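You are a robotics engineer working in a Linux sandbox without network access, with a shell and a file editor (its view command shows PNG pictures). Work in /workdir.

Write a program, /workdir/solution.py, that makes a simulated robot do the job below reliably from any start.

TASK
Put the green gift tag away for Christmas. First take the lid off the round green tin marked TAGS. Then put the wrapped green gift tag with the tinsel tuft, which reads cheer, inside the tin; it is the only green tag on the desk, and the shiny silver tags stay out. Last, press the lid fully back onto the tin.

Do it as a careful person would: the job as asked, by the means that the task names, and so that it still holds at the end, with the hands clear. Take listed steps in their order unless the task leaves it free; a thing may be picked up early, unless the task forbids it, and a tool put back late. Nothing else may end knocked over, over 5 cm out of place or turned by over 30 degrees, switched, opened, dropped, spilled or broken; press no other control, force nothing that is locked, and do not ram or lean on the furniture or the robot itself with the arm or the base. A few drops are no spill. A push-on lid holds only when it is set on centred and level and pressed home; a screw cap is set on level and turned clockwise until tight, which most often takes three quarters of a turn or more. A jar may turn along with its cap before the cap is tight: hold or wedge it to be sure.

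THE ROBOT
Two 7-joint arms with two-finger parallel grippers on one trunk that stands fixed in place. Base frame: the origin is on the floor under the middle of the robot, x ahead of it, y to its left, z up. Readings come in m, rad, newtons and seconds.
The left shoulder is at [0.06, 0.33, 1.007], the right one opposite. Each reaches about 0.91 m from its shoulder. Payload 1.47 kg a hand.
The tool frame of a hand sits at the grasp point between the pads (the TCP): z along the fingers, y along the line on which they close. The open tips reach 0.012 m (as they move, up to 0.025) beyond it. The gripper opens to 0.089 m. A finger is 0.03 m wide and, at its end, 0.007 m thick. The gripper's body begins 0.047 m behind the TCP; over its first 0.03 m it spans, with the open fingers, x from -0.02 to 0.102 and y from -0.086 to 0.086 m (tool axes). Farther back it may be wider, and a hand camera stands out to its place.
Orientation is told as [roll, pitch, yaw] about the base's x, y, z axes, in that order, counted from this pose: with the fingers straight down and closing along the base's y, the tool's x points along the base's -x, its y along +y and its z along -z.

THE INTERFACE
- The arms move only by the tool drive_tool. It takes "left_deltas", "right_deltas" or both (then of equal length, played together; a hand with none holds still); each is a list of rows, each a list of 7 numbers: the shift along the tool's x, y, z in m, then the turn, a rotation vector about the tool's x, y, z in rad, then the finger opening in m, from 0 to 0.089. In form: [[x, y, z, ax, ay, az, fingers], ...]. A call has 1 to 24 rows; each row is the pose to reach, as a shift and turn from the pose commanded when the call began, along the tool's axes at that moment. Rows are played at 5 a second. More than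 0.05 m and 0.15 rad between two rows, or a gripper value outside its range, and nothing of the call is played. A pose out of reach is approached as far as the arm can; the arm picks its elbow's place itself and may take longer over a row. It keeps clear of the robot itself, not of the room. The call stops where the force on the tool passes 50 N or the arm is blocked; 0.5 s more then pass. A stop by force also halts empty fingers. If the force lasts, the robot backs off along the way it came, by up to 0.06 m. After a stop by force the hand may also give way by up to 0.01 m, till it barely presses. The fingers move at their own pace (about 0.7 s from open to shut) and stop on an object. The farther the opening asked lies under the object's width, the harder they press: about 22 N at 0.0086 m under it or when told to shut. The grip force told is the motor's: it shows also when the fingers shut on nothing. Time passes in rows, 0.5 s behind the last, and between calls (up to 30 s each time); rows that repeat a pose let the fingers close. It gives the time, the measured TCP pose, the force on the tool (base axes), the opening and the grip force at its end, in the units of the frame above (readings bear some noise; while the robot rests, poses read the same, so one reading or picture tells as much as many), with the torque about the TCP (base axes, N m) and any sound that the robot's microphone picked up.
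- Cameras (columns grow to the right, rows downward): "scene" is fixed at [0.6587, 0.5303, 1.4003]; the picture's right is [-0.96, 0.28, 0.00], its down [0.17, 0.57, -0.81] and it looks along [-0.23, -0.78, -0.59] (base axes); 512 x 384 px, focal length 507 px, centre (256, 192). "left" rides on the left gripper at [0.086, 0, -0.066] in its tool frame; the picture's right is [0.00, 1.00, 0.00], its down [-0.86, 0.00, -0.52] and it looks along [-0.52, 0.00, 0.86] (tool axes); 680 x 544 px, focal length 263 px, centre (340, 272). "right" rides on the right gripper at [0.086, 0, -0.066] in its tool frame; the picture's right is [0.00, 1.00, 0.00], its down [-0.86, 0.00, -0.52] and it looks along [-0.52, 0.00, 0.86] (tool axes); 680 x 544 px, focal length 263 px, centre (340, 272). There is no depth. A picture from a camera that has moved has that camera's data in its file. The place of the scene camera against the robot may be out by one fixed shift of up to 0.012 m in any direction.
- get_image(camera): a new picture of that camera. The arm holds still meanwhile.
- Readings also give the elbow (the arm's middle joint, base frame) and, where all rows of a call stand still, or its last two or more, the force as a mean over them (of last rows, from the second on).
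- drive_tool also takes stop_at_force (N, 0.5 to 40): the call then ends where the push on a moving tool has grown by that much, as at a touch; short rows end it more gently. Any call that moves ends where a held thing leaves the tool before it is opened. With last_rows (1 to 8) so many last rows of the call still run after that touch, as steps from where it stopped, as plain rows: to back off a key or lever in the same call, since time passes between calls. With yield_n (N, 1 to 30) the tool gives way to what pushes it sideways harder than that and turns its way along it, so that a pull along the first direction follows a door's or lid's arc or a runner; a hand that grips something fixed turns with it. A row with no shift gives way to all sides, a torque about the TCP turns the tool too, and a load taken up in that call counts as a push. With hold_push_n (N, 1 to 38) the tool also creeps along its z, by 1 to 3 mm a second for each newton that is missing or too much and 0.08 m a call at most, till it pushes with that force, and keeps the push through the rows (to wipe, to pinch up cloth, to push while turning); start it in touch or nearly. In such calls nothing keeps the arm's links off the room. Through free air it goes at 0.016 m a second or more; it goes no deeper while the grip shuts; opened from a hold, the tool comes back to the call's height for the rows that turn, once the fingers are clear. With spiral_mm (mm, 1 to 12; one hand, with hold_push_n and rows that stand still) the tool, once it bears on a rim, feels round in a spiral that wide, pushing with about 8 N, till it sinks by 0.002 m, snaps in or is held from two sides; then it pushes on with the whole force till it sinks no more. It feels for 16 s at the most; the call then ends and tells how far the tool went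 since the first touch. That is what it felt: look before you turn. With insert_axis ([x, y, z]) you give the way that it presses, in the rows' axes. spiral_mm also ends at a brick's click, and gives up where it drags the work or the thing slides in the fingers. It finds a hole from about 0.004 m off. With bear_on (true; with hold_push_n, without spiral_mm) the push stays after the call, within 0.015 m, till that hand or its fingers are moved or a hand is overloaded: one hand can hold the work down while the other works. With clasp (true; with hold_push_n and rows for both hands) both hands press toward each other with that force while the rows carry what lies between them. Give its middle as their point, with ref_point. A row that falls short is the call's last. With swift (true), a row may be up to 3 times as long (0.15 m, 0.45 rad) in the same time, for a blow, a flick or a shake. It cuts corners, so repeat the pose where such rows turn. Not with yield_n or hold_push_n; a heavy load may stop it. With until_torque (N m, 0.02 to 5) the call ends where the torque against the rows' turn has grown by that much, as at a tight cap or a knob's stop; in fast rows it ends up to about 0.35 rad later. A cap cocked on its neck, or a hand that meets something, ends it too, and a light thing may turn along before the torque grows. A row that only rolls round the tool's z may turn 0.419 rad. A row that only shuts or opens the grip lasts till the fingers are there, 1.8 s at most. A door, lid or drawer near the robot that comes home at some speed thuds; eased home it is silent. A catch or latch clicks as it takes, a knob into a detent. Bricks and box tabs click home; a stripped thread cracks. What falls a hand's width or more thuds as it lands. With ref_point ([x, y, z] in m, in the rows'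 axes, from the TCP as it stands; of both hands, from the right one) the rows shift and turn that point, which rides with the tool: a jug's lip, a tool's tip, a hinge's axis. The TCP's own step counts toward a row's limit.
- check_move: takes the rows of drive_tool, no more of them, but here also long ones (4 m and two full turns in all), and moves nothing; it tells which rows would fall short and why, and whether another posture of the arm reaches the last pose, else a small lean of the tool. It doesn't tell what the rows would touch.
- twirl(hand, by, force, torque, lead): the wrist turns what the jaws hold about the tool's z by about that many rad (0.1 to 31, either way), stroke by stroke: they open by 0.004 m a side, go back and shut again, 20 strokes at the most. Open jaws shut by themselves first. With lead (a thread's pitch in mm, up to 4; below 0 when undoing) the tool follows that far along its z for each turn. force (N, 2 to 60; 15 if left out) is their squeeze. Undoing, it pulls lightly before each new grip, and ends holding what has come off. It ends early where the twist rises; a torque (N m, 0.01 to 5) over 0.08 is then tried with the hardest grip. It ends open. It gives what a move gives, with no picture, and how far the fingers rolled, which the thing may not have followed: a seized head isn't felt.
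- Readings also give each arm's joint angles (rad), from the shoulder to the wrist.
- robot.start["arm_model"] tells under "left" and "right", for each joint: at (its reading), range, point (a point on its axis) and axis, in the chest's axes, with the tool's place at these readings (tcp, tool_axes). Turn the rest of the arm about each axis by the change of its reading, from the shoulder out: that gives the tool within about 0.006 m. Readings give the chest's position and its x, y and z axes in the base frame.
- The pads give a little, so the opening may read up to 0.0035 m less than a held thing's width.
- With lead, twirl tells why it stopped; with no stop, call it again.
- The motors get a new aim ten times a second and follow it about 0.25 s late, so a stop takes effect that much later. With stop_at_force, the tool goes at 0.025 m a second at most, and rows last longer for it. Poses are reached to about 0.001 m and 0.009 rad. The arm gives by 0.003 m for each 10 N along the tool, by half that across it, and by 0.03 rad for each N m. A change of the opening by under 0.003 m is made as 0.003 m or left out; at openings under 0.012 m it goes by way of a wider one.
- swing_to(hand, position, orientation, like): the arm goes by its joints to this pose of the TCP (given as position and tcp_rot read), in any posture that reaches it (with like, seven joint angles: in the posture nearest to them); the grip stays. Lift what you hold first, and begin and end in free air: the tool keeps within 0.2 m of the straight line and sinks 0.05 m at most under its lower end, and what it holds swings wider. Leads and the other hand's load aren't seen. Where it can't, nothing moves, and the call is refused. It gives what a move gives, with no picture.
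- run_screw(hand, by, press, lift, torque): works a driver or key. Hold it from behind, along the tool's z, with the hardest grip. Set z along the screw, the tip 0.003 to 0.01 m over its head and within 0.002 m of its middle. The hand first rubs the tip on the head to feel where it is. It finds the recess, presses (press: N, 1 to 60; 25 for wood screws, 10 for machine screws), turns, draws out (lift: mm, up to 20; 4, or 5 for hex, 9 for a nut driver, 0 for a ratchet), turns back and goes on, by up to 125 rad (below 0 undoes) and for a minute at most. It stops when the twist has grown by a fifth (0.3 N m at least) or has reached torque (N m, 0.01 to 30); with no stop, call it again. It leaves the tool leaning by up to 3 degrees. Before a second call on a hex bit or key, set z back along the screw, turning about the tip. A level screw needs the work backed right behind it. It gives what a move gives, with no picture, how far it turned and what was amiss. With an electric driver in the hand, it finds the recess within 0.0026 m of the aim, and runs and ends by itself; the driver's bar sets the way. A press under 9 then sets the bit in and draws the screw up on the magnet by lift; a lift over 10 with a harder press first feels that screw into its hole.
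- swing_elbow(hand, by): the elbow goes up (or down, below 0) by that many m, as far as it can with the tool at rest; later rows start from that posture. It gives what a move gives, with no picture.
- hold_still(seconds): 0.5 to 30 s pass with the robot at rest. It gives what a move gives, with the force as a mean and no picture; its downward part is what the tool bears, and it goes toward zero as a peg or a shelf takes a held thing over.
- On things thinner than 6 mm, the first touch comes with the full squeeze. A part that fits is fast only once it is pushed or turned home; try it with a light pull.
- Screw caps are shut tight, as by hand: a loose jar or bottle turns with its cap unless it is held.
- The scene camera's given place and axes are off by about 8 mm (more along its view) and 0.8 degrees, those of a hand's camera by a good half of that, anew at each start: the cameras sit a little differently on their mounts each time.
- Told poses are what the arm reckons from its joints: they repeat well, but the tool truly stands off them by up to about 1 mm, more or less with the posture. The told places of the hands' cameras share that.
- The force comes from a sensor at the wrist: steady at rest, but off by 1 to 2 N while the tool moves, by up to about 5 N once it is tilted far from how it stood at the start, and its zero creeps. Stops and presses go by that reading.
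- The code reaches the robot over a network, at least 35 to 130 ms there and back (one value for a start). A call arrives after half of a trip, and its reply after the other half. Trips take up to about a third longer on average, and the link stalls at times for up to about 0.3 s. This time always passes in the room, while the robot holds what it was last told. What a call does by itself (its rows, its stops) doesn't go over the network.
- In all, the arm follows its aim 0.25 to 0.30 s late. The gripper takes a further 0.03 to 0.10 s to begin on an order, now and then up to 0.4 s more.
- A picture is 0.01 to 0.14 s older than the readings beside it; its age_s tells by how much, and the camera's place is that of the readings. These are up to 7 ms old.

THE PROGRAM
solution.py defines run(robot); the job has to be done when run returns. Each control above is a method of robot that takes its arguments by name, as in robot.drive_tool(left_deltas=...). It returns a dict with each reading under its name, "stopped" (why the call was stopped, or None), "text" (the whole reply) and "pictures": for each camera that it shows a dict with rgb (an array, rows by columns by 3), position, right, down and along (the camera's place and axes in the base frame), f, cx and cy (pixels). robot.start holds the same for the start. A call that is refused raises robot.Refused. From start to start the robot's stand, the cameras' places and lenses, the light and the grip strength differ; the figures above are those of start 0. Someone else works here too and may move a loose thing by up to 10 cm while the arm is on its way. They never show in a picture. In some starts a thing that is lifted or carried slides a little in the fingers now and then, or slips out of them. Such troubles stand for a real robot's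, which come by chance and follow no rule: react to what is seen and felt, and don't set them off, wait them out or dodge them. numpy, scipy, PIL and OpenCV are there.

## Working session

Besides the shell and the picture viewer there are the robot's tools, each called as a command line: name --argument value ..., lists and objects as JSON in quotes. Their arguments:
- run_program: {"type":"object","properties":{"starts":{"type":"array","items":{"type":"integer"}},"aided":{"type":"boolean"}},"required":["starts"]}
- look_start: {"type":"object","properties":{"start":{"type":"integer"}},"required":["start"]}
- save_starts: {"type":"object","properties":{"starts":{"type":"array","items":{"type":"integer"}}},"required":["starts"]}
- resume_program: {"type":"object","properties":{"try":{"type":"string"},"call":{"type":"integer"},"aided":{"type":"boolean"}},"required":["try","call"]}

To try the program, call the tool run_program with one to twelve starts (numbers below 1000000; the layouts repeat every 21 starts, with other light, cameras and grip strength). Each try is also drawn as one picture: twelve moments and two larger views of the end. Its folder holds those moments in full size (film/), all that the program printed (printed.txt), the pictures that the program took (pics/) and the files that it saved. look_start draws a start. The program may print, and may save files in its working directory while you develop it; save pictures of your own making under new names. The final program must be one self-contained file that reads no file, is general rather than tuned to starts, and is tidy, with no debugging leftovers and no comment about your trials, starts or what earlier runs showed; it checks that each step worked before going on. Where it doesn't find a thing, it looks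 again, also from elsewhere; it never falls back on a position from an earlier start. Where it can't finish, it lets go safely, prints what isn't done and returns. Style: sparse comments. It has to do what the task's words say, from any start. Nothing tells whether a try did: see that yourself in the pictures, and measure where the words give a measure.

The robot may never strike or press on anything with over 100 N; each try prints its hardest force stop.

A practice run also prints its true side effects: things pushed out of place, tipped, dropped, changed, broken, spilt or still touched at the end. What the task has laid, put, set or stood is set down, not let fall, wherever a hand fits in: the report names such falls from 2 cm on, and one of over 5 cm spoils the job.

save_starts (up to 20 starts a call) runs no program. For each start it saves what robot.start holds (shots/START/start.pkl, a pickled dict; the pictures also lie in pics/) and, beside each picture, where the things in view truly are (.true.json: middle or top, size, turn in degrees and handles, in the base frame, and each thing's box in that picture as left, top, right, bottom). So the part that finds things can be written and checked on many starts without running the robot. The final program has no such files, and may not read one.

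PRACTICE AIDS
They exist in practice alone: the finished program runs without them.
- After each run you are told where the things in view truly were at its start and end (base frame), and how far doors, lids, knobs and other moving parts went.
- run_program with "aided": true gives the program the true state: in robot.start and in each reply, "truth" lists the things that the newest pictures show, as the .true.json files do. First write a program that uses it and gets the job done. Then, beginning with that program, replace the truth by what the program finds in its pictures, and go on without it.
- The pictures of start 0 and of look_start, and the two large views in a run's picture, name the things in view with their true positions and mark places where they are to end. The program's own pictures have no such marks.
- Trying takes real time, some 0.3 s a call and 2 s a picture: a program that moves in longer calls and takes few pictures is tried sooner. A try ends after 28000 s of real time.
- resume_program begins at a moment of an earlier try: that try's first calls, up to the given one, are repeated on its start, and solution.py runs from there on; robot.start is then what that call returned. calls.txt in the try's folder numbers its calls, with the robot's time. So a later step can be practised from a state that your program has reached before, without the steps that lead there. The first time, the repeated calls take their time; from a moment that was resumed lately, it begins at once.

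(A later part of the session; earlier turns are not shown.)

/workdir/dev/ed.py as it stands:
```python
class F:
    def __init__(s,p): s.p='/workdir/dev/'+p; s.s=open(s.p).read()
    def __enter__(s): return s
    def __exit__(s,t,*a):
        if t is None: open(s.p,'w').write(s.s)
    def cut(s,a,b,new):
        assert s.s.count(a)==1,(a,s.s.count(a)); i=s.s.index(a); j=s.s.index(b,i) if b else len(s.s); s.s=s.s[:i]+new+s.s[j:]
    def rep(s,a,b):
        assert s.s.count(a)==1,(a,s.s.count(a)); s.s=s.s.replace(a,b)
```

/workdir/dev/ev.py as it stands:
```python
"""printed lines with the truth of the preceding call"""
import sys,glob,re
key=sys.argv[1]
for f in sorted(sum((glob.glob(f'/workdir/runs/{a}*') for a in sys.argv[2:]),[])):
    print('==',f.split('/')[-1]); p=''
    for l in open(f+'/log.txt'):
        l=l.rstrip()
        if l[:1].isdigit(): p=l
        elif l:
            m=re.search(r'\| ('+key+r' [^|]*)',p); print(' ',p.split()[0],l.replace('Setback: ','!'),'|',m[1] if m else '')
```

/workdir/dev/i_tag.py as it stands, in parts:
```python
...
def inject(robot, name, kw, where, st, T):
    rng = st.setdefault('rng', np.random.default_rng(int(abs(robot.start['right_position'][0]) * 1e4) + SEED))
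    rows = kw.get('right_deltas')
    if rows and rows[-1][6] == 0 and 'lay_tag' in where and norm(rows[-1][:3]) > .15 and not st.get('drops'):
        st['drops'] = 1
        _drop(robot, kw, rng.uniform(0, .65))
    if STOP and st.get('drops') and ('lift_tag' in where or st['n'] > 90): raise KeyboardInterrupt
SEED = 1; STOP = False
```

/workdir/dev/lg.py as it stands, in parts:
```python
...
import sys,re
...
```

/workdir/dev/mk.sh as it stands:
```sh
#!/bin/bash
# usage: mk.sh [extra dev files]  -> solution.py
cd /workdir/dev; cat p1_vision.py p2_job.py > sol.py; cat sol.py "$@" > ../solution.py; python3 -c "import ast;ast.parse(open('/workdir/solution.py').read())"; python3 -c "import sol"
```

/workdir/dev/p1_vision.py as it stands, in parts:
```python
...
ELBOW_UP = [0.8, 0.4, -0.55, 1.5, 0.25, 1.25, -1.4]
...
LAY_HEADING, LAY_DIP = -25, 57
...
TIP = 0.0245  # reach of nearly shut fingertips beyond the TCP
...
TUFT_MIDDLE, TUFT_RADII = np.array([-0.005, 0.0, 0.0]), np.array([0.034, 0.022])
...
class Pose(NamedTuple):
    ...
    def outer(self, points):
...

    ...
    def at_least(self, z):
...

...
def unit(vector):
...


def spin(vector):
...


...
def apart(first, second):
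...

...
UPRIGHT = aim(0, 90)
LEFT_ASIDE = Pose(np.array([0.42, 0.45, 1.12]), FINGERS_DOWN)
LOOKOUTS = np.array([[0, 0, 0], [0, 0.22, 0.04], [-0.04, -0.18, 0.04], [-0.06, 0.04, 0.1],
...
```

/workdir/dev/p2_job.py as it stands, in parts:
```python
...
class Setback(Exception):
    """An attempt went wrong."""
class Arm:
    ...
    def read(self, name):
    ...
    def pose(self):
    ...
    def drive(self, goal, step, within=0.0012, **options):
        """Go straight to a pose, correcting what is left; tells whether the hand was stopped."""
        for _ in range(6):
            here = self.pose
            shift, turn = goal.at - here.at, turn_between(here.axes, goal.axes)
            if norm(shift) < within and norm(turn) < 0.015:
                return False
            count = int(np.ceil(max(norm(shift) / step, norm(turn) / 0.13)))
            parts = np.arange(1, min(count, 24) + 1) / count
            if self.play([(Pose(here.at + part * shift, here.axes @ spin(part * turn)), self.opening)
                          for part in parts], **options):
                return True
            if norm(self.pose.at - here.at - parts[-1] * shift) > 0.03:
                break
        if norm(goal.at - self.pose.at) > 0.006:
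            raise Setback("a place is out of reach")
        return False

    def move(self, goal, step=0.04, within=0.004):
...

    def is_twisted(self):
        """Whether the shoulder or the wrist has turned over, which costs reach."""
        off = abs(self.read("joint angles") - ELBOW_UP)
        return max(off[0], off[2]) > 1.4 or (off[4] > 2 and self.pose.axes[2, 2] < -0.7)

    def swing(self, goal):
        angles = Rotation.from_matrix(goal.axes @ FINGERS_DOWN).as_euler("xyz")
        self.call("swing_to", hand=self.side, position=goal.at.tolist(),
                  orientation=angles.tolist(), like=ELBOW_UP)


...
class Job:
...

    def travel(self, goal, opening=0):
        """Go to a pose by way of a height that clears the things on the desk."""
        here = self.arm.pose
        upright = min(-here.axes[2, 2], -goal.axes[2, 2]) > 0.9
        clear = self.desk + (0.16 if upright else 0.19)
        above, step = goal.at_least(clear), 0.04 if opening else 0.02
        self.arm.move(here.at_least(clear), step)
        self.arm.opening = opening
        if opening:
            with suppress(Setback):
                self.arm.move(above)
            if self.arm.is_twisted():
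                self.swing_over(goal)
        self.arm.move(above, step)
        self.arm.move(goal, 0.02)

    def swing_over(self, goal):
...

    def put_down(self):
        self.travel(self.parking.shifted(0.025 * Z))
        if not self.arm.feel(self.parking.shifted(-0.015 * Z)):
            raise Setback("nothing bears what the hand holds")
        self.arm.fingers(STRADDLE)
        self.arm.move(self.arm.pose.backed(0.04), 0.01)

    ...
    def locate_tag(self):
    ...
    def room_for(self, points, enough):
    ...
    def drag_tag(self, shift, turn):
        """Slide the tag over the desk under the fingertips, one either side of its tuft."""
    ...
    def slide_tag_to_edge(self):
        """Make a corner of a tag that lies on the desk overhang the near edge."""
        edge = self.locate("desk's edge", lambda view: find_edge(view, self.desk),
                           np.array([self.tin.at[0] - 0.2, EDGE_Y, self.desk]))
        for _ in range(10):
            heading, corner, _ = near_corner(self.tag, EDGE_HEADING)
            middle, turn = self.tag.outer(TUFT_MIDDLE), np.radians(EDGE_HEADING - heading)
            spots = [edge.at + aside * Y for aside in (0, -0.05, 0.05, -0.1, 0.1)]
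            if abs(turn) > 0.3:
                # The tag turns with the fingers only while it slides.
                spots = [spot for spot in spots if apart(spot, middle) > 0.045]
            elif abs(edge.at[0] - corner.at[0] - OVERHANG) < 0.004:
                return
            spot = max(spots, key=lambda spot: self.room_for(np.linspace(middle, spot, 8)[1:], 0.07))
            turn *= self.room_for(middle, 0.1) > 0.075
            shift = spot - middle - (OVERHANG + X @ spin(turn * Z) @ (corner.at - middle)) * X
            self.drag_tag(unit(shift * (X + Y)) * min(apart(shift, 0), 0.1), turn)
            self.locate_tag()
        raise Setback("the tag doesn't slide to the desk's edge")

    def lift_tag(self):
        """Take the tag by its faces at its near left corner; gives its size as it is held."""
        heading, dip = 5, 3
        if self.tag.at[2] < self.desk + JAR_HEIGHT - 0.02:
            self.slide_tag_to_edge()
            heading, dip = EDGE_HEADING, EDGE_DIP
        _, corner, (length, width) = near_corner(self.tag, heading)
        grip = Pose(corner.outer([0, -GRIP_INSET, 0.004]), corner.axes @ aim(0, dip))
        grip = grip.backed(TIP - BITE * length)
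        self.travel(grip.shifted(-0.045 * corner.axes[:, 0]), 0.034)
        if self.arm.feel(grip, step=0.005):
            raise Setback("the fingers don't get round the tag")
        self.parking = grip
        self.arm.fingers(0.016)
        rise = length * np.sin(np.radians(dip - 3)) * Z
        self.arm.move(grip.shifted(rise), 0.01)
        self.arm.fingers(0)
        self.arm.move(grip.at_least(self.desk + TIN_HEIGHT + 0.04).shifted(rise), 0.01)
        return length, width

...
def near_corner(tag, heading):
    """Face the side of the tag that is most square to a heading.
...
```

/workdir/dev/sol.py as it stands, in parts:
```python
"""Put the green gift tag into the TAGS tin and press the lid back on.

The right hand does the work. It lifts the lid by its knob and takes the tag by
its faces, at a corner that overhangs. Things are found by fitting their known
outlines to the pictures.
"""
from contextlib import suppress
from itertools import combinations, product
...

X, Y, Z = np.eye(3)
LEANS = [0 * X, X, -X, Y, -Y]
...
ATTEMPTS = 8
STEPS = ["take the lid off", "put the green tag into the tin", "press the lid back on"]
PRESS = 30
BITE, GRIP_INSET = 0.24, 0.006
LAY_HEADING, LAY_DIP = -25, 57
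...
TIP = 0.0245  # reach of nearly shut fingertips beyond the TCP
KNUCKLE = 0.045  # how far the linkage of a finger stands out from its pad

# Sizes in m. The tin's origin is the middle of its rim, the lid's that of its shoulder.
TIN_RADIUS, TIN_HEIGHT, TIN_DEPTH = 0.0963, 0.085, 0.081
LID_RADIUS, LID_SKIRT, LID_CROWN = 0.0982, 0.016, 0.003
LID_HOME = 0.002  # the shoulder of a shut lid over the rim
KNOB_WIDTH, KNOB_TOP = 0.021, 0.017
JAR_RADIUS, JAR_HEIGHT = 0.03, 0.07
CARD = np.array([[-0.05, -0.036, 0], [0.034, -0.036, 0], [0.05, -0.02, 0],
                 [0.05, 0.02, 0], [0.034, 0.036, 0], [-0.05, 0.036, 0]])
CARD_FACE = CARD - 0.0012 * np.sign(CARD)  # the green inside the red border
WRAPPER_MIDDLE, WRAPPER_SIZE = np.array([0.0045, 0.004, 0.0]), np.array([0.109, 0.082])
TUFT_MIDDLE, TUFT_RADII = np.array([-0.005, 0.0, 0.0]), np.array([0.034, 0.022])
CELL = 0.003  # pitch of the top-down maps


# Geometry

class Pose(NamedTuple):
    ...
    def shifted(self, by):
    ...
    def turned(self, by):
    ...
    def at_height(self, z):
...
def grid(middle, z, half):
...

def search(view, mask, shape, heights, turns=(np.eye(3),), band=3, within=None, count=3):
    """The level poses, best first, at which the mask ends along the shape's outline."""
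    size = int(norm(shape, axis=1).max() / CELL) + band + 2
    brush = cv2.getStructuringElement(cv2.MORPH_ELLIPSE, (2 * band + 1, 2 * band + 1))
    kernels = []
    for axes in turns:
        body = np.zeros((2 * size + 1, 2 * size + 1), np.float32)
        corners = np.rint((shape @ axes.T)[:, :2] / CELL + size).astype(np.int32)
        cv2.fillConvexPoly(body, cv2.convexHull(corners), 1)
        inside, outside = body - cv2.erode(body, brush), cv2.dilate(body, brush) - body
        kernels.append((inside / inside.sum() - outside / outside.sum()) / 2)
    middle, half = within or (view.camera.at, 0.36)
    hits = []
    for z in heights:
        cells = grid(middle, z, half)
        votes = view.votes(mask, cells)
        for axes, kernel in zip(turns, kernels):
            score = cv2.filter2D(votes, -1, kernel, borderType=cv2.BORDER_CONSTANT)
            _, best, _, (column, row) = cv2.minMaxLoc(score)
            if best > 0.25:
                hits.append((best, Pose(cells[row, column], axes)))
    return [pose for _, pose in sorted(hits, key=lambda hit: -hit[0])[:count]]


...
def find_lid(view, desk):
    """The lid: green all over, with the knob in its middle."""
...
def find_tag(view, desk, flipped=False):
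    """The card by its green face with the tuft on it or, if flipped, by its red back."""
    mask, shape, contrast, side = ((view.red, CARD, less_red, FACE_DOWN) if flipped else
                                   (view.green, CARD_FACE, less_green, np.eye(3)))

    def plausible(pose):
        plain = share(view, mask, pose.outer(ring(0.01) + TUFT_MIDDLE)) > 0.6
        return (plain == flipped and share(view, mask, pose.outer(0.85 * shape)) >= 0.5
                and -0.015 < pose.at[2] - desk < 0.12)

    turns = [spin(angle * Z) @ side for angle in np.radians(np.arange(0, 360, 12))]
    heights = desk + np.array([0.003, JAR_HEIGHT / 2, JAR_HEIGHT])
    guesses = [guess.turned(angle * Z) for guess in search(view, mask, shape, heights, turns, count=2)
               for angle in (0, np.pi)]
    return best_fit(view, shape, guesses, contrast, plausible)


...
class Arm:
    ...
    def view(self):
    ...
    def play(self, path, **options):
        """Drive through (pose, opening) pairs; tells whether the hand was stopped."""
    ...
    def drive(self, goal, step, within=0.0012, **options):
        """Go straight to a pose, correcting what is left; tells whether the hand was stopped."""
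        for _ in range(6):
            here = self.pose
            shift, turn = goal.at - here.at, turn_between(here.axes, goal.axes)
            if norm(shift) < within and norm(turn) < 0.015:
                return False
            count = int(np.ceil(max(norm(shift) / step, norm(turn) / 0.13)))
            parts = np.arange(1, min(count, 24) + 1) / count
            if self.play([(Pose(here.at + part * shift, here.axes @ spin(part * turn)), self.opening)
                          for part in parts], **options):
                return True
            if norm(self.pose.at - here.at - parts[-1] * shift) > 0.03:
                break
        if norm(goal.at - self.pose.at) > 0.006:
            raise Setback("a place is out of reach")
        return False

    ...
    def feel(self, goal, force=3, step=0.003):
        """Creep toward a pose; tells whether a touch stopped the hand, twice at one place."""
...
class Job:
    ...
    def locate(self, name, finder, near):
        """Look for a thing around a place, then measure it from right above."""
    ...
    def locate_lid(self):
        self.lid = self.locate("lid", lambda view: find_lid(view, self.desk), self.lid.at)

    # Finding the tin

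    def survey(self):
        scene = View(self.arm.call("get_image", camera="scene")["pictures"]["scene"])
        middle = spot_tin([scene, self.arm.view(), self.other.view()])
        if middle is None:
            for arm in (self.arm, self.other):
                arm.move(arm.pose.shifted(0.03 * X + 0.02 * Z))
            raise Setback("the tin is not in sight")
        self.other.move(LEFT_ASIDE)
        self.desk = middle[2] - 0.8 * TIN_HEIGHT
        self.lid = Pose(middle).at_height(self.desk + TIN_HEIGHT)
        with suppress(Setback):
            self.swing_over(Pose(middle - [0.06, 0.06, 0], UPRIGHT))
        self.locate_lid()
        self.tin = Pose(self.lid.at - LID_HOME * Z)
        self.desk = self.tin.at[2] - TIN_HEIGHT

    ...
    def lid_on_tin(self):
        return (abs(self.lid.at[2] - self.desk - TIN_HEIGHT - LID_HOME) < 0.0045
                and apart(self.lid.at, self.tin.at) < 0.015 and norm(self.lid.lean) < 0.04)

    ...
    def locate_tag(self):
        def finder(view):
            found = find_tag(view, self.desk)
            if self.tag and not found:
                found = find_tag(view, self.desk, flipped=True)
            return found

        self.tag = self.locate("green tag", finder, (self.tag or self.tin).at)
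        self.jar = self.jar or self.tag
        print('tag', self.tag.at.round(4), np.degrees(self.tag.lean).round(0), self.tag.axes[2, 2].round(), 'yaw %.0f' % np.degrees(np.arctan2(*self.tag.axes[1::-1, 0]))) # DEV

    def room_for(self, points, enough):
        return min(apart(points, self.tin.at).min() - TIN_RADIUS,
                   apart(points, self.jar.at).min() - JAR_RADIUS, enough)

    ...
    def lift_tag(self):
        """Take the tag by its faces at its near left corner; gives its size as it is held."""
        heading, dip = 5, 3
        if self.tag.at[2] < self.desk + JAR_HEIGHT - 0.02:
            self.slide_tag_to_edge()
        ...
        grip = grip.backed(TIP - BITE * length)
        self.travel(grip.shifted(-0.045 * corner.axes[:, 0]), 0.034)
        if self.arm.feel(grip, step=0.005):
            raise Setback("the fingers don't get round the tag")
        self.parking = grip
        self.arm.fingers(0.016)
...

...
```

run_program --starts '[0,1]' --aided true

```text
start 0: the program ran to its end; ended at 73 s after 49 calls; force stops 0; side effects: none; picture: runs/025_start0/film.png
truly, at the start (base frame, m): tag tin middle [0.62, -0.15, 0.801], turned -90.0 degrees; gift tag middle [0.6, 0.09, 0.833], turned -90.0 degrees; jar lid middle [0.6, 0.09, 0.822], turned -90.0 degrees; pearl beads jar middle [0.6, 0.09, 0.792], turned -90.0 degrees; lid middle [0.62, -0.15, 0.847], turned -90.0 degrees
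truly, at the end (base frame, m): tag tin middle [0.62, -0.15, 0.801], turned -90.0 degrees; gift tag middle [0.6, 0.09, 0.833], turned -90.0 degrees; pearl beads jar middle [0.6, 0.09, 0.792], turned -90.0 degrees; jar lid middle [0.6, 0.09, 0.822], turned -90.0 degrees; lid middle [0.62, -0.15, 0.847], turned -90.0 degrees
truly, parts that move: cover of the winter card turns from 0 (shut) to 170 (open) degrees: -0 at the start, -0 to -0 on the way, -0 at the end

start 1: the program ran to its end; ended at 186 s after 100 calls; force stops 0; side effects: none; picture: runs/025_start1/film.png
truly, at the start (base frame, m): tag tin middle [0.57, -0.05, 0.801], turned -90.0 degrees; gift tag middle [0.55, 0.19, 0.833], turned -90.0 degrees; lid middle [0.57, -0.05, 0.847], turned -90.0 degrees; jar lid middle [0.55, 0.19, 0.822], turned -90.0 degrees; pearl beads jar middle [0.55, 0.19, 0.792], turned -90.0 degrees
truly, at the end (base frame, m): tag tin middle [0.57, -0.05, 0.801], turned -90.0 degrees; gift tag middle [0.55, 0.19, 0.833], turned -90.0 degrees; jar lid middle [0.55, 0.19, 0.822], turned -90.0 degrees; pearl beads jar middle [0.55, 0.19, 0.792], turned -90.0 degrees; lid middle [0.57, -0.05, 0.847], turned -90.0 degrees
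truly, parts that move: cover of the winter card turns from 0 (shut) to 170 (open) degrees: -0 at the start, -0 to -0 on the way, -0 at the end
```

```bash
cd /workdir/runs; grep -h '^reach' 025*/log.txt | sed 's/  */ /g'; grep -c swing 025*/log.txt
```

```text
reach 25 0.352 0.03 0 [ 1.2 0.5 0.1 2.4 -1.7 1.1 1.3] [ 0.7 0.2 -0.2 1.9 -0.6 0.8 -0.2]
reach 25 0.352 0.03 12 [ 0.7 0.5 0.5 2.5 -2.1 1.2 1.3] [ 0.3 0.2 0.2 1.9 -0.7 0.8 -0.2]
reach 25 0.352 0.03 24 a place is out of reach [-0.4 -2. 1.8 2.7 -0.7 -0.8 1.1] [0.34 0.02 0.76]
reach 25 0.352 0.03 36 a place is out of reach [-0.4 -2. 1.8 2.7 -0.7 -0.8 1.1] [0.34 0.02 0.77]
reach 25 0.352 0.03 48 a place is out of reach [-0.4 -2. 1.8 2.7 -0.7 -0.8 1.1] [0.34 0.02 0.77]
reach 25 0.352 0.11 0 a place is out of reach [-0.4 -2. 1.8 2.7 -0.7 -0.8 1.1] [0.34 0.02 0.77]
reach 25 0.352 0.11 12 a place is out of reach [-0.4 -2. 1.8 2.7 -0.7 -0.8 1.1] [0.34 0.02 0.77]
reach 25 0.352 0.11 24 a place is out of reach [-0.4 -2. 1.8 2.7 -0.7 -0.8 1.1] [0.34 0.02 0.77]
reach 25 0.352 0.11 36 a place is out of reach [-0.4 -2. 1.8 2.7 -0.7 -0.8 1.1] [0.34 0.02 0.77]
reach 25 0.352 0.11 48 a place is out of reach [-0.4 -2. 1.8 2.7 -0.7 -0.8 1.1] [0.34 0.02 0.77]
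reach 25 0.352 0.19 0 a place is out of reach [-0.4 -2. 1.8 2.7 -0.7 -0.8 1.1] [0.34 0.02 0.77]
reach 25 0.352 0.19 12 a place is out of reach [-0.4 -2. 1.8 2.7 -0.7 -0.8 1.1] [0.34 0.02 0.77]
reach 25 0.352 0.19 24 a place is out of reach [-0.4 -2. 1.8 2.7 -0.7 -0.8 1.1] [0.34 0.02 0.77]
reach 25 0.352 0.19 36 a place is out of reach [-0.4 -2. 1.8 2.7 -0.7 -0.8 1.1] [0.34 0.02 0.77]
reach 25 0.352 0.19 48 a place is out of reach [-0.4 -2. 1.8 2.7 -0.7 -0.8 1.1] [0.34 0.02 0.77]
reach 25 0.3 0.03 0 [ 1.1 0.5 0.3 2.4 -1.6 1.2 1.3] [ 0.7 0.3 0. 1.8 -0.7 0.9 -0. ]
reach 25 0.3 0.03 12 [-0.4 -1.4 2.2 2.5 1.2 -0.1 -0.8] [-1.3 -0.8 1.7 1.8 0.4 0.9 -0.7]
reach 25 0.3 0.03 24 [ 0.7 0.4 0.6 2.7 -2.2 1.2 1.3] [ 0.4 0.3 0.4 1.8 -0.8 1. 0. ]
reach 25 0.3 0.03 36 [ 0.7 0.3 0.4 2.7 -2.5 1.1 1.4] [ 0.5 0.3 0.3 1.8 -0.8 1. 0. ]
reach 25 0.3 0.03 48 [ 1.5 0.3 -0.3 2.7 -2.9 1. 1.7] [ 1. 0.3 -0.4 1.8 -0.5 0.9 -0.1]
reach 25 0.3 0.11 0 [ 1.4 0.6 0. 2.1 -1.5 1.1 1.1] [ 0.9 0.3 -0.2 1.8 -0.6 0.9 -0.1]
reach 25 0.3 0.11 12 [ 1.2 0.5 0.2 2.3 -1.8 1.1 1.2] [ 0.7 0.3 -0. 1.8 -0.7 0.9 -0. ]
reach 25 0.3 0.11 24 [ 0.9 0.5 0.5 2.4 -2.1 1.2 1.2] [ 0.5 0.3 0.3 1.8 -0.8 1. -0. ]
reach 25 0.3 0.11 36 a place is out of reach [-0.3 -1.9 1.9 2.6 -0.5 -0.7 0.8] [0.28 0.09 0.76]
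reach 25 0.3 0.11 48 a place is out of reach [-0.4 -1.8 1.7 2.7 -0.7 -0.8 0.7] [0.28 0.09 0.83]
reach 25 0.3 0.19 0 a place is out of reach [-0.4 -1.8 1.7 2.7 -0.7 -0.8 0.7] [0.28 0.09 0.83]
reach 25 0.3 0.19 12 a place is out of reach [-0.4 -1.8 1.7 2.7 -0.7 -0.8 0.7] [0.28 0.09 0.83]
reach 25 0.3 0.19 24 a place is out of reach [-0.4 -1.8 1.7 2.7 -0.7 -0.8 0.7] [0.28 0.09 0.83]
reach 25 0.3 0.19 36 a place is out of reach [-0.4 -1.8 1.7 2.7 -0.7 -0.8 0.7] [0.28 0.09 0.83]
reach 25 0.3 0.19 48 a place is out of reach [-0.4 -1.8 1.7 2.7 -0.7 -0.8 0.7] [0.28 0.09 0.83]
025_start0/log.txt:3
025_start1/log.txt:9
```

```bash
cd /workdir/dev && python3 lg.py 025_start0 8 39 | cut -c1-150 | sed 's/_run\///; s/|w.* F\[[^]]*\]//; s/|lid.*//; s/|t[ia].*//' | grep -v ^reach; grep -n -B2 -A3 'travel/swing_over/swing' ../runs/025_start1/log.txt | cut -d'|' -f1,2,3,5 | sed 's/_run\///'
```

```text
8 10s travel/move|411.5 9.3 919.1|0 -0 -90|q 1.0 0.1 -0.3 2.0 0.0 1.0 -0.8
9 11s travel/move|412.7 11.0 899.5|-0 -0 -90|q 1.0 0.2 -0.2 2.1 0.1 0.9 -0.8
10 12s travel/move|412.8 11.4 947.9|-0 -0 -90|q 1.0 0.1 -0.2 2.0 0.0 1.1 -0.8
11 15s travel/move|307.0 29.8 949.2|65 0 -90|q 1.2 -0.1 0.2 2.5 -1.4 1.1 0.8
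12 18s travel/move|306.9 30.0 763.8|65 0 -90|q 1.3 0.5 0.2 2.4 -1.6 1.2 1.3
13 19s move|352.4 29.7 763.9|65 -0 -90|q 1.2 0.5 0.1 2.4 -1.7 1.1 1.3
14 22s move|352.1 29.7 924.8|65 -0 -90|q 1.1 -0.0 0.1 2.5 -1.5 1.1 0.8
15 25s move|620.9 -108.3 972.8|33 0 -115|q 0.7 0.2 -0.2 1.9 -0.6 0.8 -0.2
16 28s travel/move|411.7 10.0 950.4|0 0 -90|q 0.7 0.1 0.1 2.0 -0.0 1.1 -0.8
17 29s travel/move|411.8 9.7 899.4|-0 -0 -90|q 0.7 0.1 0.1 2.1 -0.0 0.9 -0.8
18 30s travel/move|411.4 9.2 949.1|-0 -0 -90|q 0.7 0.1 0.1 2.0 -0.0 1.1 -0.8
19 32s travel/move|308.8 20.9 948.3|65 0 -78|q 0.7 -0.3 0.6 2.7 -1.5 0.8 0.8
20 35s travel/move|308.3 20.8 764.6|65 -0 -78|q 0.8 0.5 0.6 2.6 -2.0 1.3 1.3
21 37s move|351.8 29.3 764.3|65 0 -78|q 0.7 0.5 0.5 2.5 -2.1 1.2 1.3
22 39s move|352.1 30.8 925.1|65 -0 -78|q 0.6 -0.1 0.5 2.6 -1.7 0.8 0.8
23 43s move|621.0 -109.2 973.0|33 -0 -114|q 0.3 0.2 0.2 1.9 -0.7 0.8 -0.2
24 45s travel/move|411.5 11.2 949.2|0 0 -90|q 0.4 0.1 0.4 2.0 -0.0 1.1 -0.8
25 46s travel/move|412.8 9.6 899.7|-0 -0 -90|q 0.4 0.2 0.4 2.1 -0.1 0.9 -0.7
26 47s travel/move|412.6 9.1 948.4|-0 -0 -90|q 0.4 0.1 0.4 2.0 -0.0 1.1 -0.8
27 51s travel/move|311.7 11.3 950.1|65 -0 -66|q -0.1 -1.1 1.2 2.9 -0.7 -0.3 0.1
28 52s travel/swing_over/move|311.1 11.6 1039.2|65 -0 -66|q 0.2 -0.9 0.7 2.8 -0.8 0.0 -0.2
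29 53s travel/swing_over/swing|311.0 11.7 1039.2|65 -0 -66|q 0.2 -0.9 0.8 2.8 -0.8 0.0 -0.2
30 54s travel/move|311.3 12.0 948.7|65 0 -67|q -0.1 -1.1 1.2 2.9 -0.7 -0.3 0.1
31 57s travel/move|310.7 12.3 764.2|65 -0 -66|q -0.4 -1.6 2.0 2.8 -0.2 -0.6 0.5
32 59s move|336.0 22.5 764.1|65 0 -66  SHORT|q -0.4 -2.0 1.8 2.7 -0.7 -0.8 1.1
33 60s move|335.9 22.3 764.1|65 0 -66  SHORT|q -0.4 -2.0 1.8 2.7 -0.7 -0.8 1.1
34 61s move|335.8 22.3 764.1|65 0 -66  SHORT|q -0.4 -2.0 1.8 2.7 -0.7 -0.8 1.1
35 61s move|335.8 22.3 764.1|65 0 -66  SHORT|q -0.4 -2.0 1.8 2.7 -0.7 -0.8 1.1
36 62s move|335.8 22.3 764.1|65 0 -66  SHORT|q -0.4 -2.0 1.8 2.7 -0.7 -0.8 1.1
37 63s move|335.8 22.3 764.1|65 0 -66  SHORT|q -0.4 -2.0 1.8 2.7 -0.7 -0.8 1.1
38 64s travel/move|335.8 22.6 768.7|65 0 -66  SHORT|q -0.4 -2.0 1.8 2.7 -0.7 -0.8 1.1
39 65s travel/move|335.8 22.6 768.5|65 0 -66  SHORT|q -0.4 -2.0 1.8 2.7 -0.7 -0.8 1.1
20-19 29s travel/move | 256.4 20.4 947.6 | 65 0 -78 | q 0.5 -0.6 1.0 2.7 -1.2 0.7 0.6 
21-20 30s travel/swing_over/move | 256.6 20.9 1037.1 | 65 1 -78 | q 0.7 -0.7 0.7 2.7 -1.0 0.7 0.3 
22:21 32s travel/swing_over/swing | 255.9 20.5 1037.4 | 65 -0 -78 | q 0.5 -0.8 0.9 2.7 -0.7 0.6 0.1 
23-22 33s travel/move | 255.3 20.1 947.1 | 65 0 -78 | q 0.3 -0.8 1.2 2.8 -0.8 0.4 0.4 
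24-23 36s travel/move | 256.6 20.5 764.1 | 65 -0 -78 | q -0.3 -1.2 1.9 2.7 -0.8 0.1 0.9 
25-24 39s move | 299.7 30.5 764.1 | 65 -0 -78 | q -0.4 -1.4 2.2 2.5 1.2 -0.1 -0.8 
--
29-27 47s travel/move | 360.0 9.2 945.5 | 0 0 -90 | q -0.7 -0.4 1.4 2.1 0.4 1.1 -1.1 
30-28 48s travel/swing_over/move | 360.0 8.9 1038.0 | 0 0 -90 | q -0.6 -0.4 1.2 1.9 0.4 1.4 -1.0 
31:29 51s travel/swing_over/swing | 359.8 10.0 1037.0 | -0 0 -90 | q 0.7 -0.1 0.1 1.9 0.0 1.3 -0.7 
32-30 52s travel/move | 360.4 9.8 947.6 | 0 -0 -90 | q 0.7 -0.0 0.1 2.1 -0.0 1.0 -0.7 
33-31 53s travel/move | 359.9 9.5 899.8 | -0 0 -90 | q 0.7 0.0 0.1 2.2 0.0 0.9 -0.7 
34-32 54s travel/move | 359.9 10.1 948.2 | 0 0 -90 | q 0.7 -0.0 0.1 2.1 0.0 1.0 -0.7 
35-33 57s travel/move | 259.0 10.7 946.0 | 65 -0 -66 | q 0.2 -0.9 1.0 2.9 -1.3 0.1 0.6 
36-34 58s travel/swing_over/move | 259.0 11.1 1037.8 | 65 -0 -65 | q 0.6 -0.9 0.6 2.8 -1.0 0.4 0.1 
37:35 59s travel/swing_over/swing | 258.5 11.8 1037.4 | 65 0 -66 | q 0.5 -1.0 0.7 2.9 -0.6 0.3 -0.2 
38-36 61s travel/move | 259.3 11.9 946.8 | 65 -0 -66 | q 0.2 -1.1 1.2 3.0 -0.7 -0.0 0.1 
39-37 64s travel/move | 258.9 11.6 764.5 | 65 0 -66 | q 0.8 0.4 0.7 2.7 -2.1 1.3 1.4 
40-38 66s move | 300.2 29.3 764.0 | 65 0 -66 | q 0.7 0.4 0.6 2.7 -2.2 1.2 1.3 
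--
92-84 167s travel/move | 263.6 83.5 946.6 | 65 -0 -54 | q 0.1 -0.5 1.1 2.6 -2.0 0.2 1.1 
93-85 168s travel/swing_over/move | 263.3 83.4 1037.8 | 65 -0 -54 | q -0.1 -1.0 1.0 2.5 -1.8 -0.4 1.0 
94:86 170s travel/swing_over/swing | 263.9 83.5 1036.8 | 65 0 -54 | q 0.2 -0.8 0.9 2.8 -0.5 -0.1 -0.3 
95-87 172s travel/move | 263.3 83.7 947.3 | 65 -0 -54 | q -0.1 -1.0 1.4 2.8 -0.4 -0.4 -0.1 
96-88 175s travel/move | 263.2 83.3 763.5 | 65 -0 -54 | q -0.4 -1.6 2.0 2.7 -0.1 -0.6 0.3 
97-89 177s move | 278.4 94.7 764.0 | 65 -0 -54 | q -0.3 -1.9 1.9 2.6 -0.5 -0.7 0.8 
```

```bash
cd /workdir/dev && python3 - <<'E'
from ed import F
with F('p1_vision.py') as f:
    f.rep('EDGE_HEADING, EDGE_DIP, EDGE_Y, OVERHANG = 50, 25, 0.12, 0.038','EDGE_HEADING, EDGE_DIP, EDGE_Y = 22, 25, 0.13')
    f.rep('LEFT_ASIDE = ','READY = Pose(np.array([0.52, -0.16, 1.04]), UPRIGHT)\nLEFT_ASIDE = ')
with F('p2_job.py') as f:
    f.cut('    def is_twisted(self):','    def swing(','''    def is_twisted(self):
        """Whether shoulder, elbow or wrist have wound into a posture that costs reach."""
        return any(abs(self.read("joint angles") - ELBOW_UP)[:5] > [1.4, 1.4, 1.4, 1.4, 2.4])

''')
    f.cut('    def travel(self','    def put_down(','''    def travel(self, goal, opening=0, height=None):
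        """Go to a pose by way of a height that clears the things on the desk."""
        upright = min(-self.arm.pose.axes[2, 2], -goal.axes[2, 2]) > 0.9
        clear = self.desk + (height or (0.16 if upright else 0.19))
        step = 0.04 if opening else 0.02
        self.arm.move(self.arm.pose.at_least(clear), step, within=0.015)
        self.arm.opening = opening
        if opening and self.arm.is_twisted():
            self.untwist()
        self.arm.move(goal.at_least(clear), step, within=0.015)
        self.arm.move(goal, 0.02)

    def untwist(self):
        with suppress(Setback):
            self.arm.move(self.arm.pose.at_least(self.desk + 0.28), within=0.05)
            self.arm.swing(READY.at_least(self.desk + 0.28))

''')
    f.rep('''        with suppress(Setback):
            self.swing_over(Pose(middle - [0.06, 0.06, 0], UPRIGHT))
''','''        self.untwist()
''')
    f.rep('if norm(goal.at - self.pose.at) > 0.006:','if norm(goal.at - self.pose.at) > max(within, 0.006):')
    f.cut('        for _ in range(10):','    def lift_tag(','''        for _ in range(10):
            heading, corner, _ = near_corner(self.tag, EDGE_HEADING)
            middle, turn = self.tag.outer(TUFT_MIDDLE), np.radians(EDGE_HEADING - heading)
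            brink = 0.3 * (corner.at - middle)
            spots = [edge.at + aside * Y for aside in (0, -0.05, 0.05, -0.1, 0.1)]
            if abs(turn) > 0.33:
                # The tag turns with the fingers only while it slides.
                spots = [spot for spot in spots if apart(spot, middle) > 0.045]
            elif abs(middle + brink - edge.at)[0] < 0.004:
                return
            spot = max(spots, key=lambda spot: self.room_for(np.linspace(middle, spot, 8)[1:], 0.07))
            turn *= self.room_for(middle, 0.1) > 0.075
            shift = (spot - middle - spin(turn * Z) @ brink) * (X + Y)
            self.drag_tag(unit(shift) * min(norm(shift), 0.1), turn)
            self.locate_tag()
        raise Setback("the tag doesn't slide to the desk's edge")

''')
    f.rep('heading, dip = 5, 3','heading, dip, height = 5, 3, None')
    f.rep('heading, dip = EDGE_HEADING, EDGE_DIP','heading, dip, height = EDGE_HEADING, EDGE_DIP, 0.07')
    f.rep('corner.axes[:, 0]), 0.034)','corner.axes[:, 0]), 0.034, height)')
E
sed -i 's/rng.uniform(0, .65)/rng.uniform(0, .42)/; s/SEED = 1/SEED = 2/' i_tag.py; ./mk.sh wrap.py i_tag.py
```

```text
(no output)
```

run_program --starts '[0,1,2,3,5,7,8,9]' --aided true

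```text
start 0: the program ran to its end; ended at 260 s after 164 calls; force stops 0; side effects: none; picture: runs/026_start0/film.png
truly, at the start (base frame, m): tag tin middle [0.62, -0.15, 0.801], turned -90.0 degrees; gift tag middle [0.6, 0.09, 0.833], turned -90.0 degrees; jar lid middle [0.6, 0.09, 0.822], turned -90.0 degrees; pearl beads jar middle [0.6, 0.09, 0.792], turned -90.0 degrees; lid middle [0.62, -0.15, 0.847], turned -90.0 degrees
truly, at the end (base frame, m): tag tin middle [0.62, -0.151, 0.801], turned -90.0 degrees; gift tag middle [0.644, -0.162, 0.768], turned -26.0 degrees; lid middle [0.62, -0.151, 0.847], turned -91.0 degrees
truly, parts that move: cover of the winter card turns from 0 (shut) to 170 (open) degrees: -0 at the start, -0 to -0 on the way, -0 at the end
Done.

start 1: the program ran to its end; ended at 394 s after 233 calls; force stops 0; side effects: tag cheer was dropped, not set down; gift tag was let fall 5 cm into its place; picture: runs/026_start1/film.png
truly, at the start (base frame, m): tag tin middle [0.57, -0.05, 0.801], turned -90.0 degrees; gift tag middle [0.55, 0.19, 0.833], turned -90.0 degrees; lid middle [0.57, -0.05, 0.847], turned -90.0 degrees; jar lid middle [0.55, 0.19, 0.822], turned -90.0 degrees; pearl beads jar middle [0.55, 0.19, 0.792], turned -90.0 degrees
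truly, at the end (base frame, m): tag tin middle [0.57, -0.05, 0.801], turned -90.0 degrees; gift tag middle [0.559, 0.137, 0.799], turned -112.0 degrees; lid middle [0.53, -0.301, 0.776], turned -90.0 degrees; jar lid middle [0.55, 0.19, 0.822], turned -90.0 degrees; pearl beads jar middle [0.55, 0.19, 0.792], turned -90.0 degrees
truly, parts that move: cover of the winter card turns from 0 (shut) to 170 (open) degrees: -0 at the start, -0 to -0 on the way, -0 at the end
Not done: put the green tag into the tin, press the lid back on.

start 2: the program ran to its end; ended at 215 s after 139 calls; force stops 0; side effects: none; picture: runs/026_start2/film.png
truly, at the start (base frame, m): tag tin middle [0.62, -0.1, 0.801], turned -90.0 degrees; gift tag middle [0.6, 0.14, 0.833], turned -90.0 degrees; lid middle [0.62, -0.1, 0.847], turned -90.0 degrees; pearl beads jar middle [0.6, 0.14, 0.792], turned -90.0 degrees
truly, at the end (base frame, m): tag tin middle [0.619, -0.1, 0.801], turned -90.0 degrees; gift tag middle [0.649, -0.118, 0.768], turned 150.0 degrees; lid middle [0.619, -0.1, 0.847], turned -90.0 degrees
truly, parts that move: cover of the winter card turns from 0 (shut) to 170 (open) degrees: -0 at the start, -0 to -0 on the way, -0 at the end
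Done.

start 3: the program ran to its end; ended at 409 s after 208 calls; force stops 0; side effects: tag cheer was dropped, not set down; gift tag was let fall 9 cm into its place; picture: runs/026_start3/film.png
truly, at the start (base frame, m): tag tin middle [0.62, -0.15, 0.801], turned -90.0 degrees; gift tag middle [0.6, 0.09, 0.833], turned -90.0 degrees; lid middle [0.62, -0.15, 0.847], turned -90.0 degrees; pearl beads jar middle [0.6, 0.09, 0.792], turned -90.0 degrees
truly, at the end (base frame, m): tag tin middle [0.62, -0.15, 0.801], turned -90.0 degrees; gift tag middle [0.569, 0.05, 0.8], turned -100.0 degrees; lid middle [0.579, -0.402, 0.776], turned -89.0 degrees
truly, parts that move: cover of the winter card turns from 0 (shut) to 170 (open) degrees: -0 at the start, -0 to -0 on the way, -0 at the end
Not done: put the green tag into the tin, press the lid back on.

start 5: the program ran to its end; ended at 249 s after 173 calls; force stops 0; side effects: none; picture: runs/026_start5/film.png
truly, at the start (base frame, m): tag tin middle [0.62, -0.1, 0.801], turned -90.0 degrees; gift tag middle [0.6, 0.14, 0.833], turned -90.0 degrees; lid middle [0.62, -0.1, 0.847], turned -90.0 degrees; pearl beads jar middle [0.6, 0.14, 0.792], turned -90.0 degrees
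truly, at the end (base frame, m): tag tin middle [0.619, -0.1, 0.801], turned -90.0 degrees; gift tag middle [0.686, 0.133, 0.764], turned -99.0 degrees
truly, parts that move: cover of the winter card turns from 0 (shut) to 170 (open) degrees: -0 at the start, -0 to -0 on the way, -0 at the end
Not done: put the green tag into the tin, press the lid back on.

start 7: the program ran to its end; ended at 230 s after 140 calls; force stops 0; side effects: none; picture: runs/026_start7/film.png
truly, at the start (base frame, m): tag tin middle [0.57, -0.05, 0.801], turned -90.0 degrees; gift tag middle [0.55, 0.19, 0.833], turned -90.0 degrees; lid middle [0.57, -0.05, 0.847], turned -90.0 degrees; pearl beads jar middle [0.55, 0.19, 0.792], turned -90.0 degrees
truly, at the end (base frame, m): tag tin middle [0.568, -0.05, 0.801], turned -90.0 degrees; gift tag middle [0.591, -0.061, 0.768], turned 61.0 degrees; lid middle [0.568, -0.05, 0.848], turned -89.0 degrees; jar lid middle [0.55, 0.19, 0.822], turned -90.0 degrees; pearl beads jar middle [0.55, 0.19, 0.792], turned -90.0 degrees
truly, parts that move: cover of the winter card turns from 0 (shut) to 170 (open) degrees: -0 at the start, -0 to -0 on the way, -0 at the end
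Done.

start 8: the program ran to its end; ended at 218 s after 137 calls; force stops 0; side effects: none; picture: runs/026_start8/film.png
truly, at the start (base frame, m): tag tin middle [0.62, -0.1, 0.801], turned -90.0 degrees; gift tag middle [0.6, 0.14, 0.833], turned -90.0 degrees; lid middle [0.62, -0.1, 0.847], turned -90.0 degrees; pearl beads jar middle [0.6, 0.14, 0.792], turned -90.0 degrees
truly, at the end (base frame, m): tag tin middle [0.621, -0.1, 0.801], turned -90.0 degrees; gift tag middle [0.651, -0.117, 0.768], turned 152.0 degrees; lid middle [0.621, -0.1, 0.847], turned -90.0 degrees
truly, parts that move: cover of the winter card turns from 0 (shut) to 170 (open) degrees: -0 at the start, -0 to -0 on the way, -0 at the end
Done.

start 9: the program ran to its end; ended at 218 s after 137 calls; force stops 0; side effects: none; picture: runs/026_start9/film.png
truly, at the start (base frame, m): tag tin middle [0.62, -0.15, 0.801], turned -90.0 degrees; gift tag middle [0.6, 0.09, 0.833], turned -90.0 degrees; pearl beads jar middle [0.6, 0.09, 0.792], turned -90.0 degrees; lid middle [0.62, -0.15, 0.847], turned -90.0 degrees
truly, at the end (base frame, m): tag tin middle [0.619, -0.15, 0.801], turned -90.0 degrees; gift tag middle [0.65, -0.167, 0.768], turned 153.0 degrees; lid middle [0.619, -0.15, 0.847], turned -90.0 degrees
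truly, parts that move: cover of the winter card turns from 0 (shut) to 170 (open) degrees: -0 at the start, -0 to -0 on the way, -0 at the end
Done.
```

```bash
cd /workdir/dev && python3 ev.py tag 026 | sed 's/tag \[.*\] -\?1.0//' | cut -c1-130 | awk '/^==/{n=0} {if(n++<12 && n!=2 && n!=3 && n!=5)print}'; grep -c untwist/swing ../runs/026*/log.txt | tr '\n' ' '
```

```text
== 026_start0
  39 !the fingers are empty. | tag 538 10 764 y38 t180
  67  yaw -51 | tag 454 37 764 y38 t180
  78  yaw -62 | tag 417 79 764 y28 t180
  89  yaw -64 | tag 412 84 764 y26 t180
  162 Done. | tag 644 -162 768 y-26 t180
== 026_start1
  39 !the fingers are empty. | tag 559 137 799 y-112 t70
  91 !the green tag is not in sight. | tag 559 137 799 y-112 t70
  115 !the green tag is not in sight. | tag 559 137 799 y-112 t70
  148 !the green tag is not in sight. | tag 559 137 799 y-112 t70
  174 !the green tag is not in sight. | tag 559 137 799 y-112 t70
  199 !the green tag is not in sight. | tag 559 137 799 y-112 t70
  226 !the green tag is not in sight. | tag 559 137 799 y-112 t70
  231 Not done: put the green tag into the tin, press the lid back on. | tag 559 137 799 y-112 t70
== 026_start2
  39 !the fingers are empty. | tag 566 76 764 y-116 t0
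  67  yaw -29 | tag 476 39 764 y-119 t0
  78  yaw -60 | tag 415 87 764 y-150 t0
  137 Done. | tag 649 -118 768 y150 t0
== 026_start3
  39 !the fingers are empty. | tag 569 50 800 y-100 t72
  87 !the green tag is not in sight. | tag 569 50 800 y-100 t72
  111 !the green tag is not in sight. | tag 569 50 800 y-100 t72
  135 !the green tag is not in sight. | tag 569 50 800 y-100 t72
  158 !the green tag is not in sight. | tag 569 50 800 y-100 t72
  181 !the green tag is not in sight. | tag 569 50 800 y-100 t72
  204 !the green tag is not in sight. | tag 569 50 800 y-100 t72
  206 Not done: put the green tag into the tin, press the lid back on. | tag 569 50 800 y-100 t72
== 026_start5
  40 !the fingers are empty. | tag 597 90 825 y-141 t73
  59 !a place is out of reach. | tag 686 133 764 y-99 t0
  73  yaw -9 | tag 686 133 764 y-99 t0
  79 !a place is out of reach. | tag 686 133 764 y-99 t0
  88  yaw -9 | tag 686 133 764 y-99 t0
  94 !a place is out of reach. | tag 686 133 764 y-99 t0
  108  yaw -9 | tag 686 133 764 y-99 t0
  114 !a place is out of reach. | tag 686 133 764 y-99 t0
== 026_start7
  39 !the fingers are empty. | tag 525 91 764 y100 t180
  69  yaw 9 | tag 442 123 764 y99 t180
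  80  yaw 22 | tag 369 105 764 y112 t180
  138 Done. | tag 591 -61 768 y61 t180
== 026_start8
  39 !the fingers are empty. | tag 562 79 764 y-122 t0
  67  yaw -36 | tag 474 37 764 y-126 t0
  78  yaw -59 | tag 415 85 764 y-149 t0
  135 Done. | tag 651 -117 768 y152 t0
== 026_start9
  39 !the fingers are empty. | tag 555 33 764 y-124 t0
  66  yaw -33 | tag 467 16 764 y-123 t0
  77  yaw -62 | tag 415 89 764 y-152 t0
  135 Done. | tag 650 -167 768 y153 t0
../runs/026_start0/log.txt:2 ../runs/026_start1/log.txt:2 ../runs/026_start2/log.txt:1 ../runs/026_start3/log.txt:1 ../runs/026_start5/log.txt:1 ../runs/026_start7/log.txt:2 ../runs/026_start8/log.txt:1 ../runs/026_start9/log.txt:1 
```

```bash
cd /workdir/dev && python3 - <<'E'
from ed import F
with F('p1_vision.py') as f:
    f.cut('"""Put the green gift tag','from contextlib','''"""Put the green gift tag into the TAGS tin and press the lid back on.

The right hand does the work. It lifts the lid by its knob and takes the tag by
its faces, at a corner that overhangs the jar under it or, after a fall, the
desk's edge. Things are found by fitting their outlines to the pictures.
"""
''')
    f.cut('X, Y, Z = np.eye(3)','# Sizes in m.','''STEPS = ["take the lid off", "put the green tag into the tin", "press the lid back on"]
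ATTEMPTS = 8

X, Y, Z = np.eye(3)
LEANS = [0 * X, X, -X, Y, -Y]
FACE_DOWN = np.diag([1.0, -1.0, -1.0])

# The robot
FINGERS_DOWN = np.diag([-1.0, 1.0, -1.0])
SHOULDER = np.array([0.06, -0.33, 1.007])
ELBOW_UP = [0.8, 0.4, -0.55, 1.5, 0.25, 1.25, -1.4]
WIDE, STRADDLE = 0.089, 0.04  # finger openings
TIP = 0.0245  # reach of nearly shut fingertips beyond the TCP
KNUCKLE = 0.045  # how far the linkage of a finger stands out from its pad

# Handling; headings and dips in degrees
PRESS = 30  # N on the lid
BITE = 0.24  # share of the tag's length that lies between the fingers
GRIP_INSET = 0.006  # from the tag's side to the middle of the fingers
LAY_HEADING, LAY_DIP = -25, 57
EDGE_HEADING, EDGE_DIP = 22, 25
EDGE_Y = 0.13  # where the wrist has room between the desk and the trunk

''')
    f.rep('''    guesses = [guess.turned(angle * Z) for guess in search(view, mask, shape, heights, turns, count=2)
               for angle in (0, np.pi)]
''','''    hits = search(view, mask, shape, heights, turns, count=2)
    guesses = [hit.turned(angle * Z) for hit in hits for angle in (0, np.pi)]
''')
    f.rep('band=3, within=None, count=3','band=3, count=3')
    f.rep('''    middle, half = within or (view.camera.at, 0.36)
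''','')
    f.rep('cells = grid(middle, z, half)\n        votes','cells = grid(view.camera.at, z, 0.36)\n        votes')
with F('p2_job.py') as f:
    f.cut("        print('tag', ","\n    def room_for",'')
    f.rep('''        self.lid = self.locate("lid", lambda view: find_lid(view, self.desk), self.lid.at)
''','''        self.lid = self.locate("lid", lambda view: find_lid(view, self.desk), self.lid.at)
        if self.shut_touch is None:
            self.desk = self.lid.at[2] - LID_HOME - TIN_HEIGHT
        if self.lid_on_tin():
            self.tin = Pose(self.lid.at - LID_HOME * Z)
''')
    f.rep('''        self.lid = Pose(middle).at_height(self.desk + TIN_HEIGHT)
        self.untwist()
        self.locate_lid()
        self.tin = Pose(self.lid.at - LID_HOME * Z)
        self.desk = self.tin.at[2] - TIN_HEIGHT
''','''        self.tin = self.lid = Pose(middle).at_height(self.desk + TIN_HEIGHT)
        self.untwist()
''')
    f.rep('''                and apart(self.lid.at, self.tin.at) < 0.015 and norm(self.lid.lean) < 0.04)''','''                and norm(self.lid.lean) < 0.04)''')
    f.rep('''            if self.play([(Pose(here.at + part * shift, here.axes @ spin(part * turn)), self.opening)
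                          for part in parts], **options):
''','''            poses = [Pose(here.at + part * shift, here.axes @ spin(part * turn)) for part in parts]
            if self.play([(pose, self.opening) for pose in poses], **options):
''')
    f.rep('''            spot = max(spots, key=lambda spot: self.room_for(np.linspace(middle, spot, 8)[1:], 0.07))
            turn *= self.room_for(middle, 0.1) > 0.075
''','''            spot = max(spots, key=lambda to: self.room_for(np.linspace(middle, to, 8)[1:], 0.07))
            if self.room_for(middle, 0.075) < 0.075:
                turn = 0
''')
    f.cut('        self.travel(grip.shifted(-0.045','        self.parking = grip','''        before = grip.shifted(-0.045 * corner.axes[:, 0])
        self.travel(before.shifted(0.07 * Z), 0.034, height)
        if self.arm.feel(before, 4, 0.005) or self.arm.feel(grip, 3, 0.005):
            raise Setback("the fingers don't get round the tag")
''')
E
./mk.sh wrap.py; awk 'length>100{print FILENAME": "FNR": "length}' sol.py; grep -n DEV sol.py; wc sol.py; python3 -m pyflakes sol.py 2>&1 | head
```

```text
sol.py: 806: 101
  859  4264 37894 sol.py
python3.13: No module named pyflakes
```

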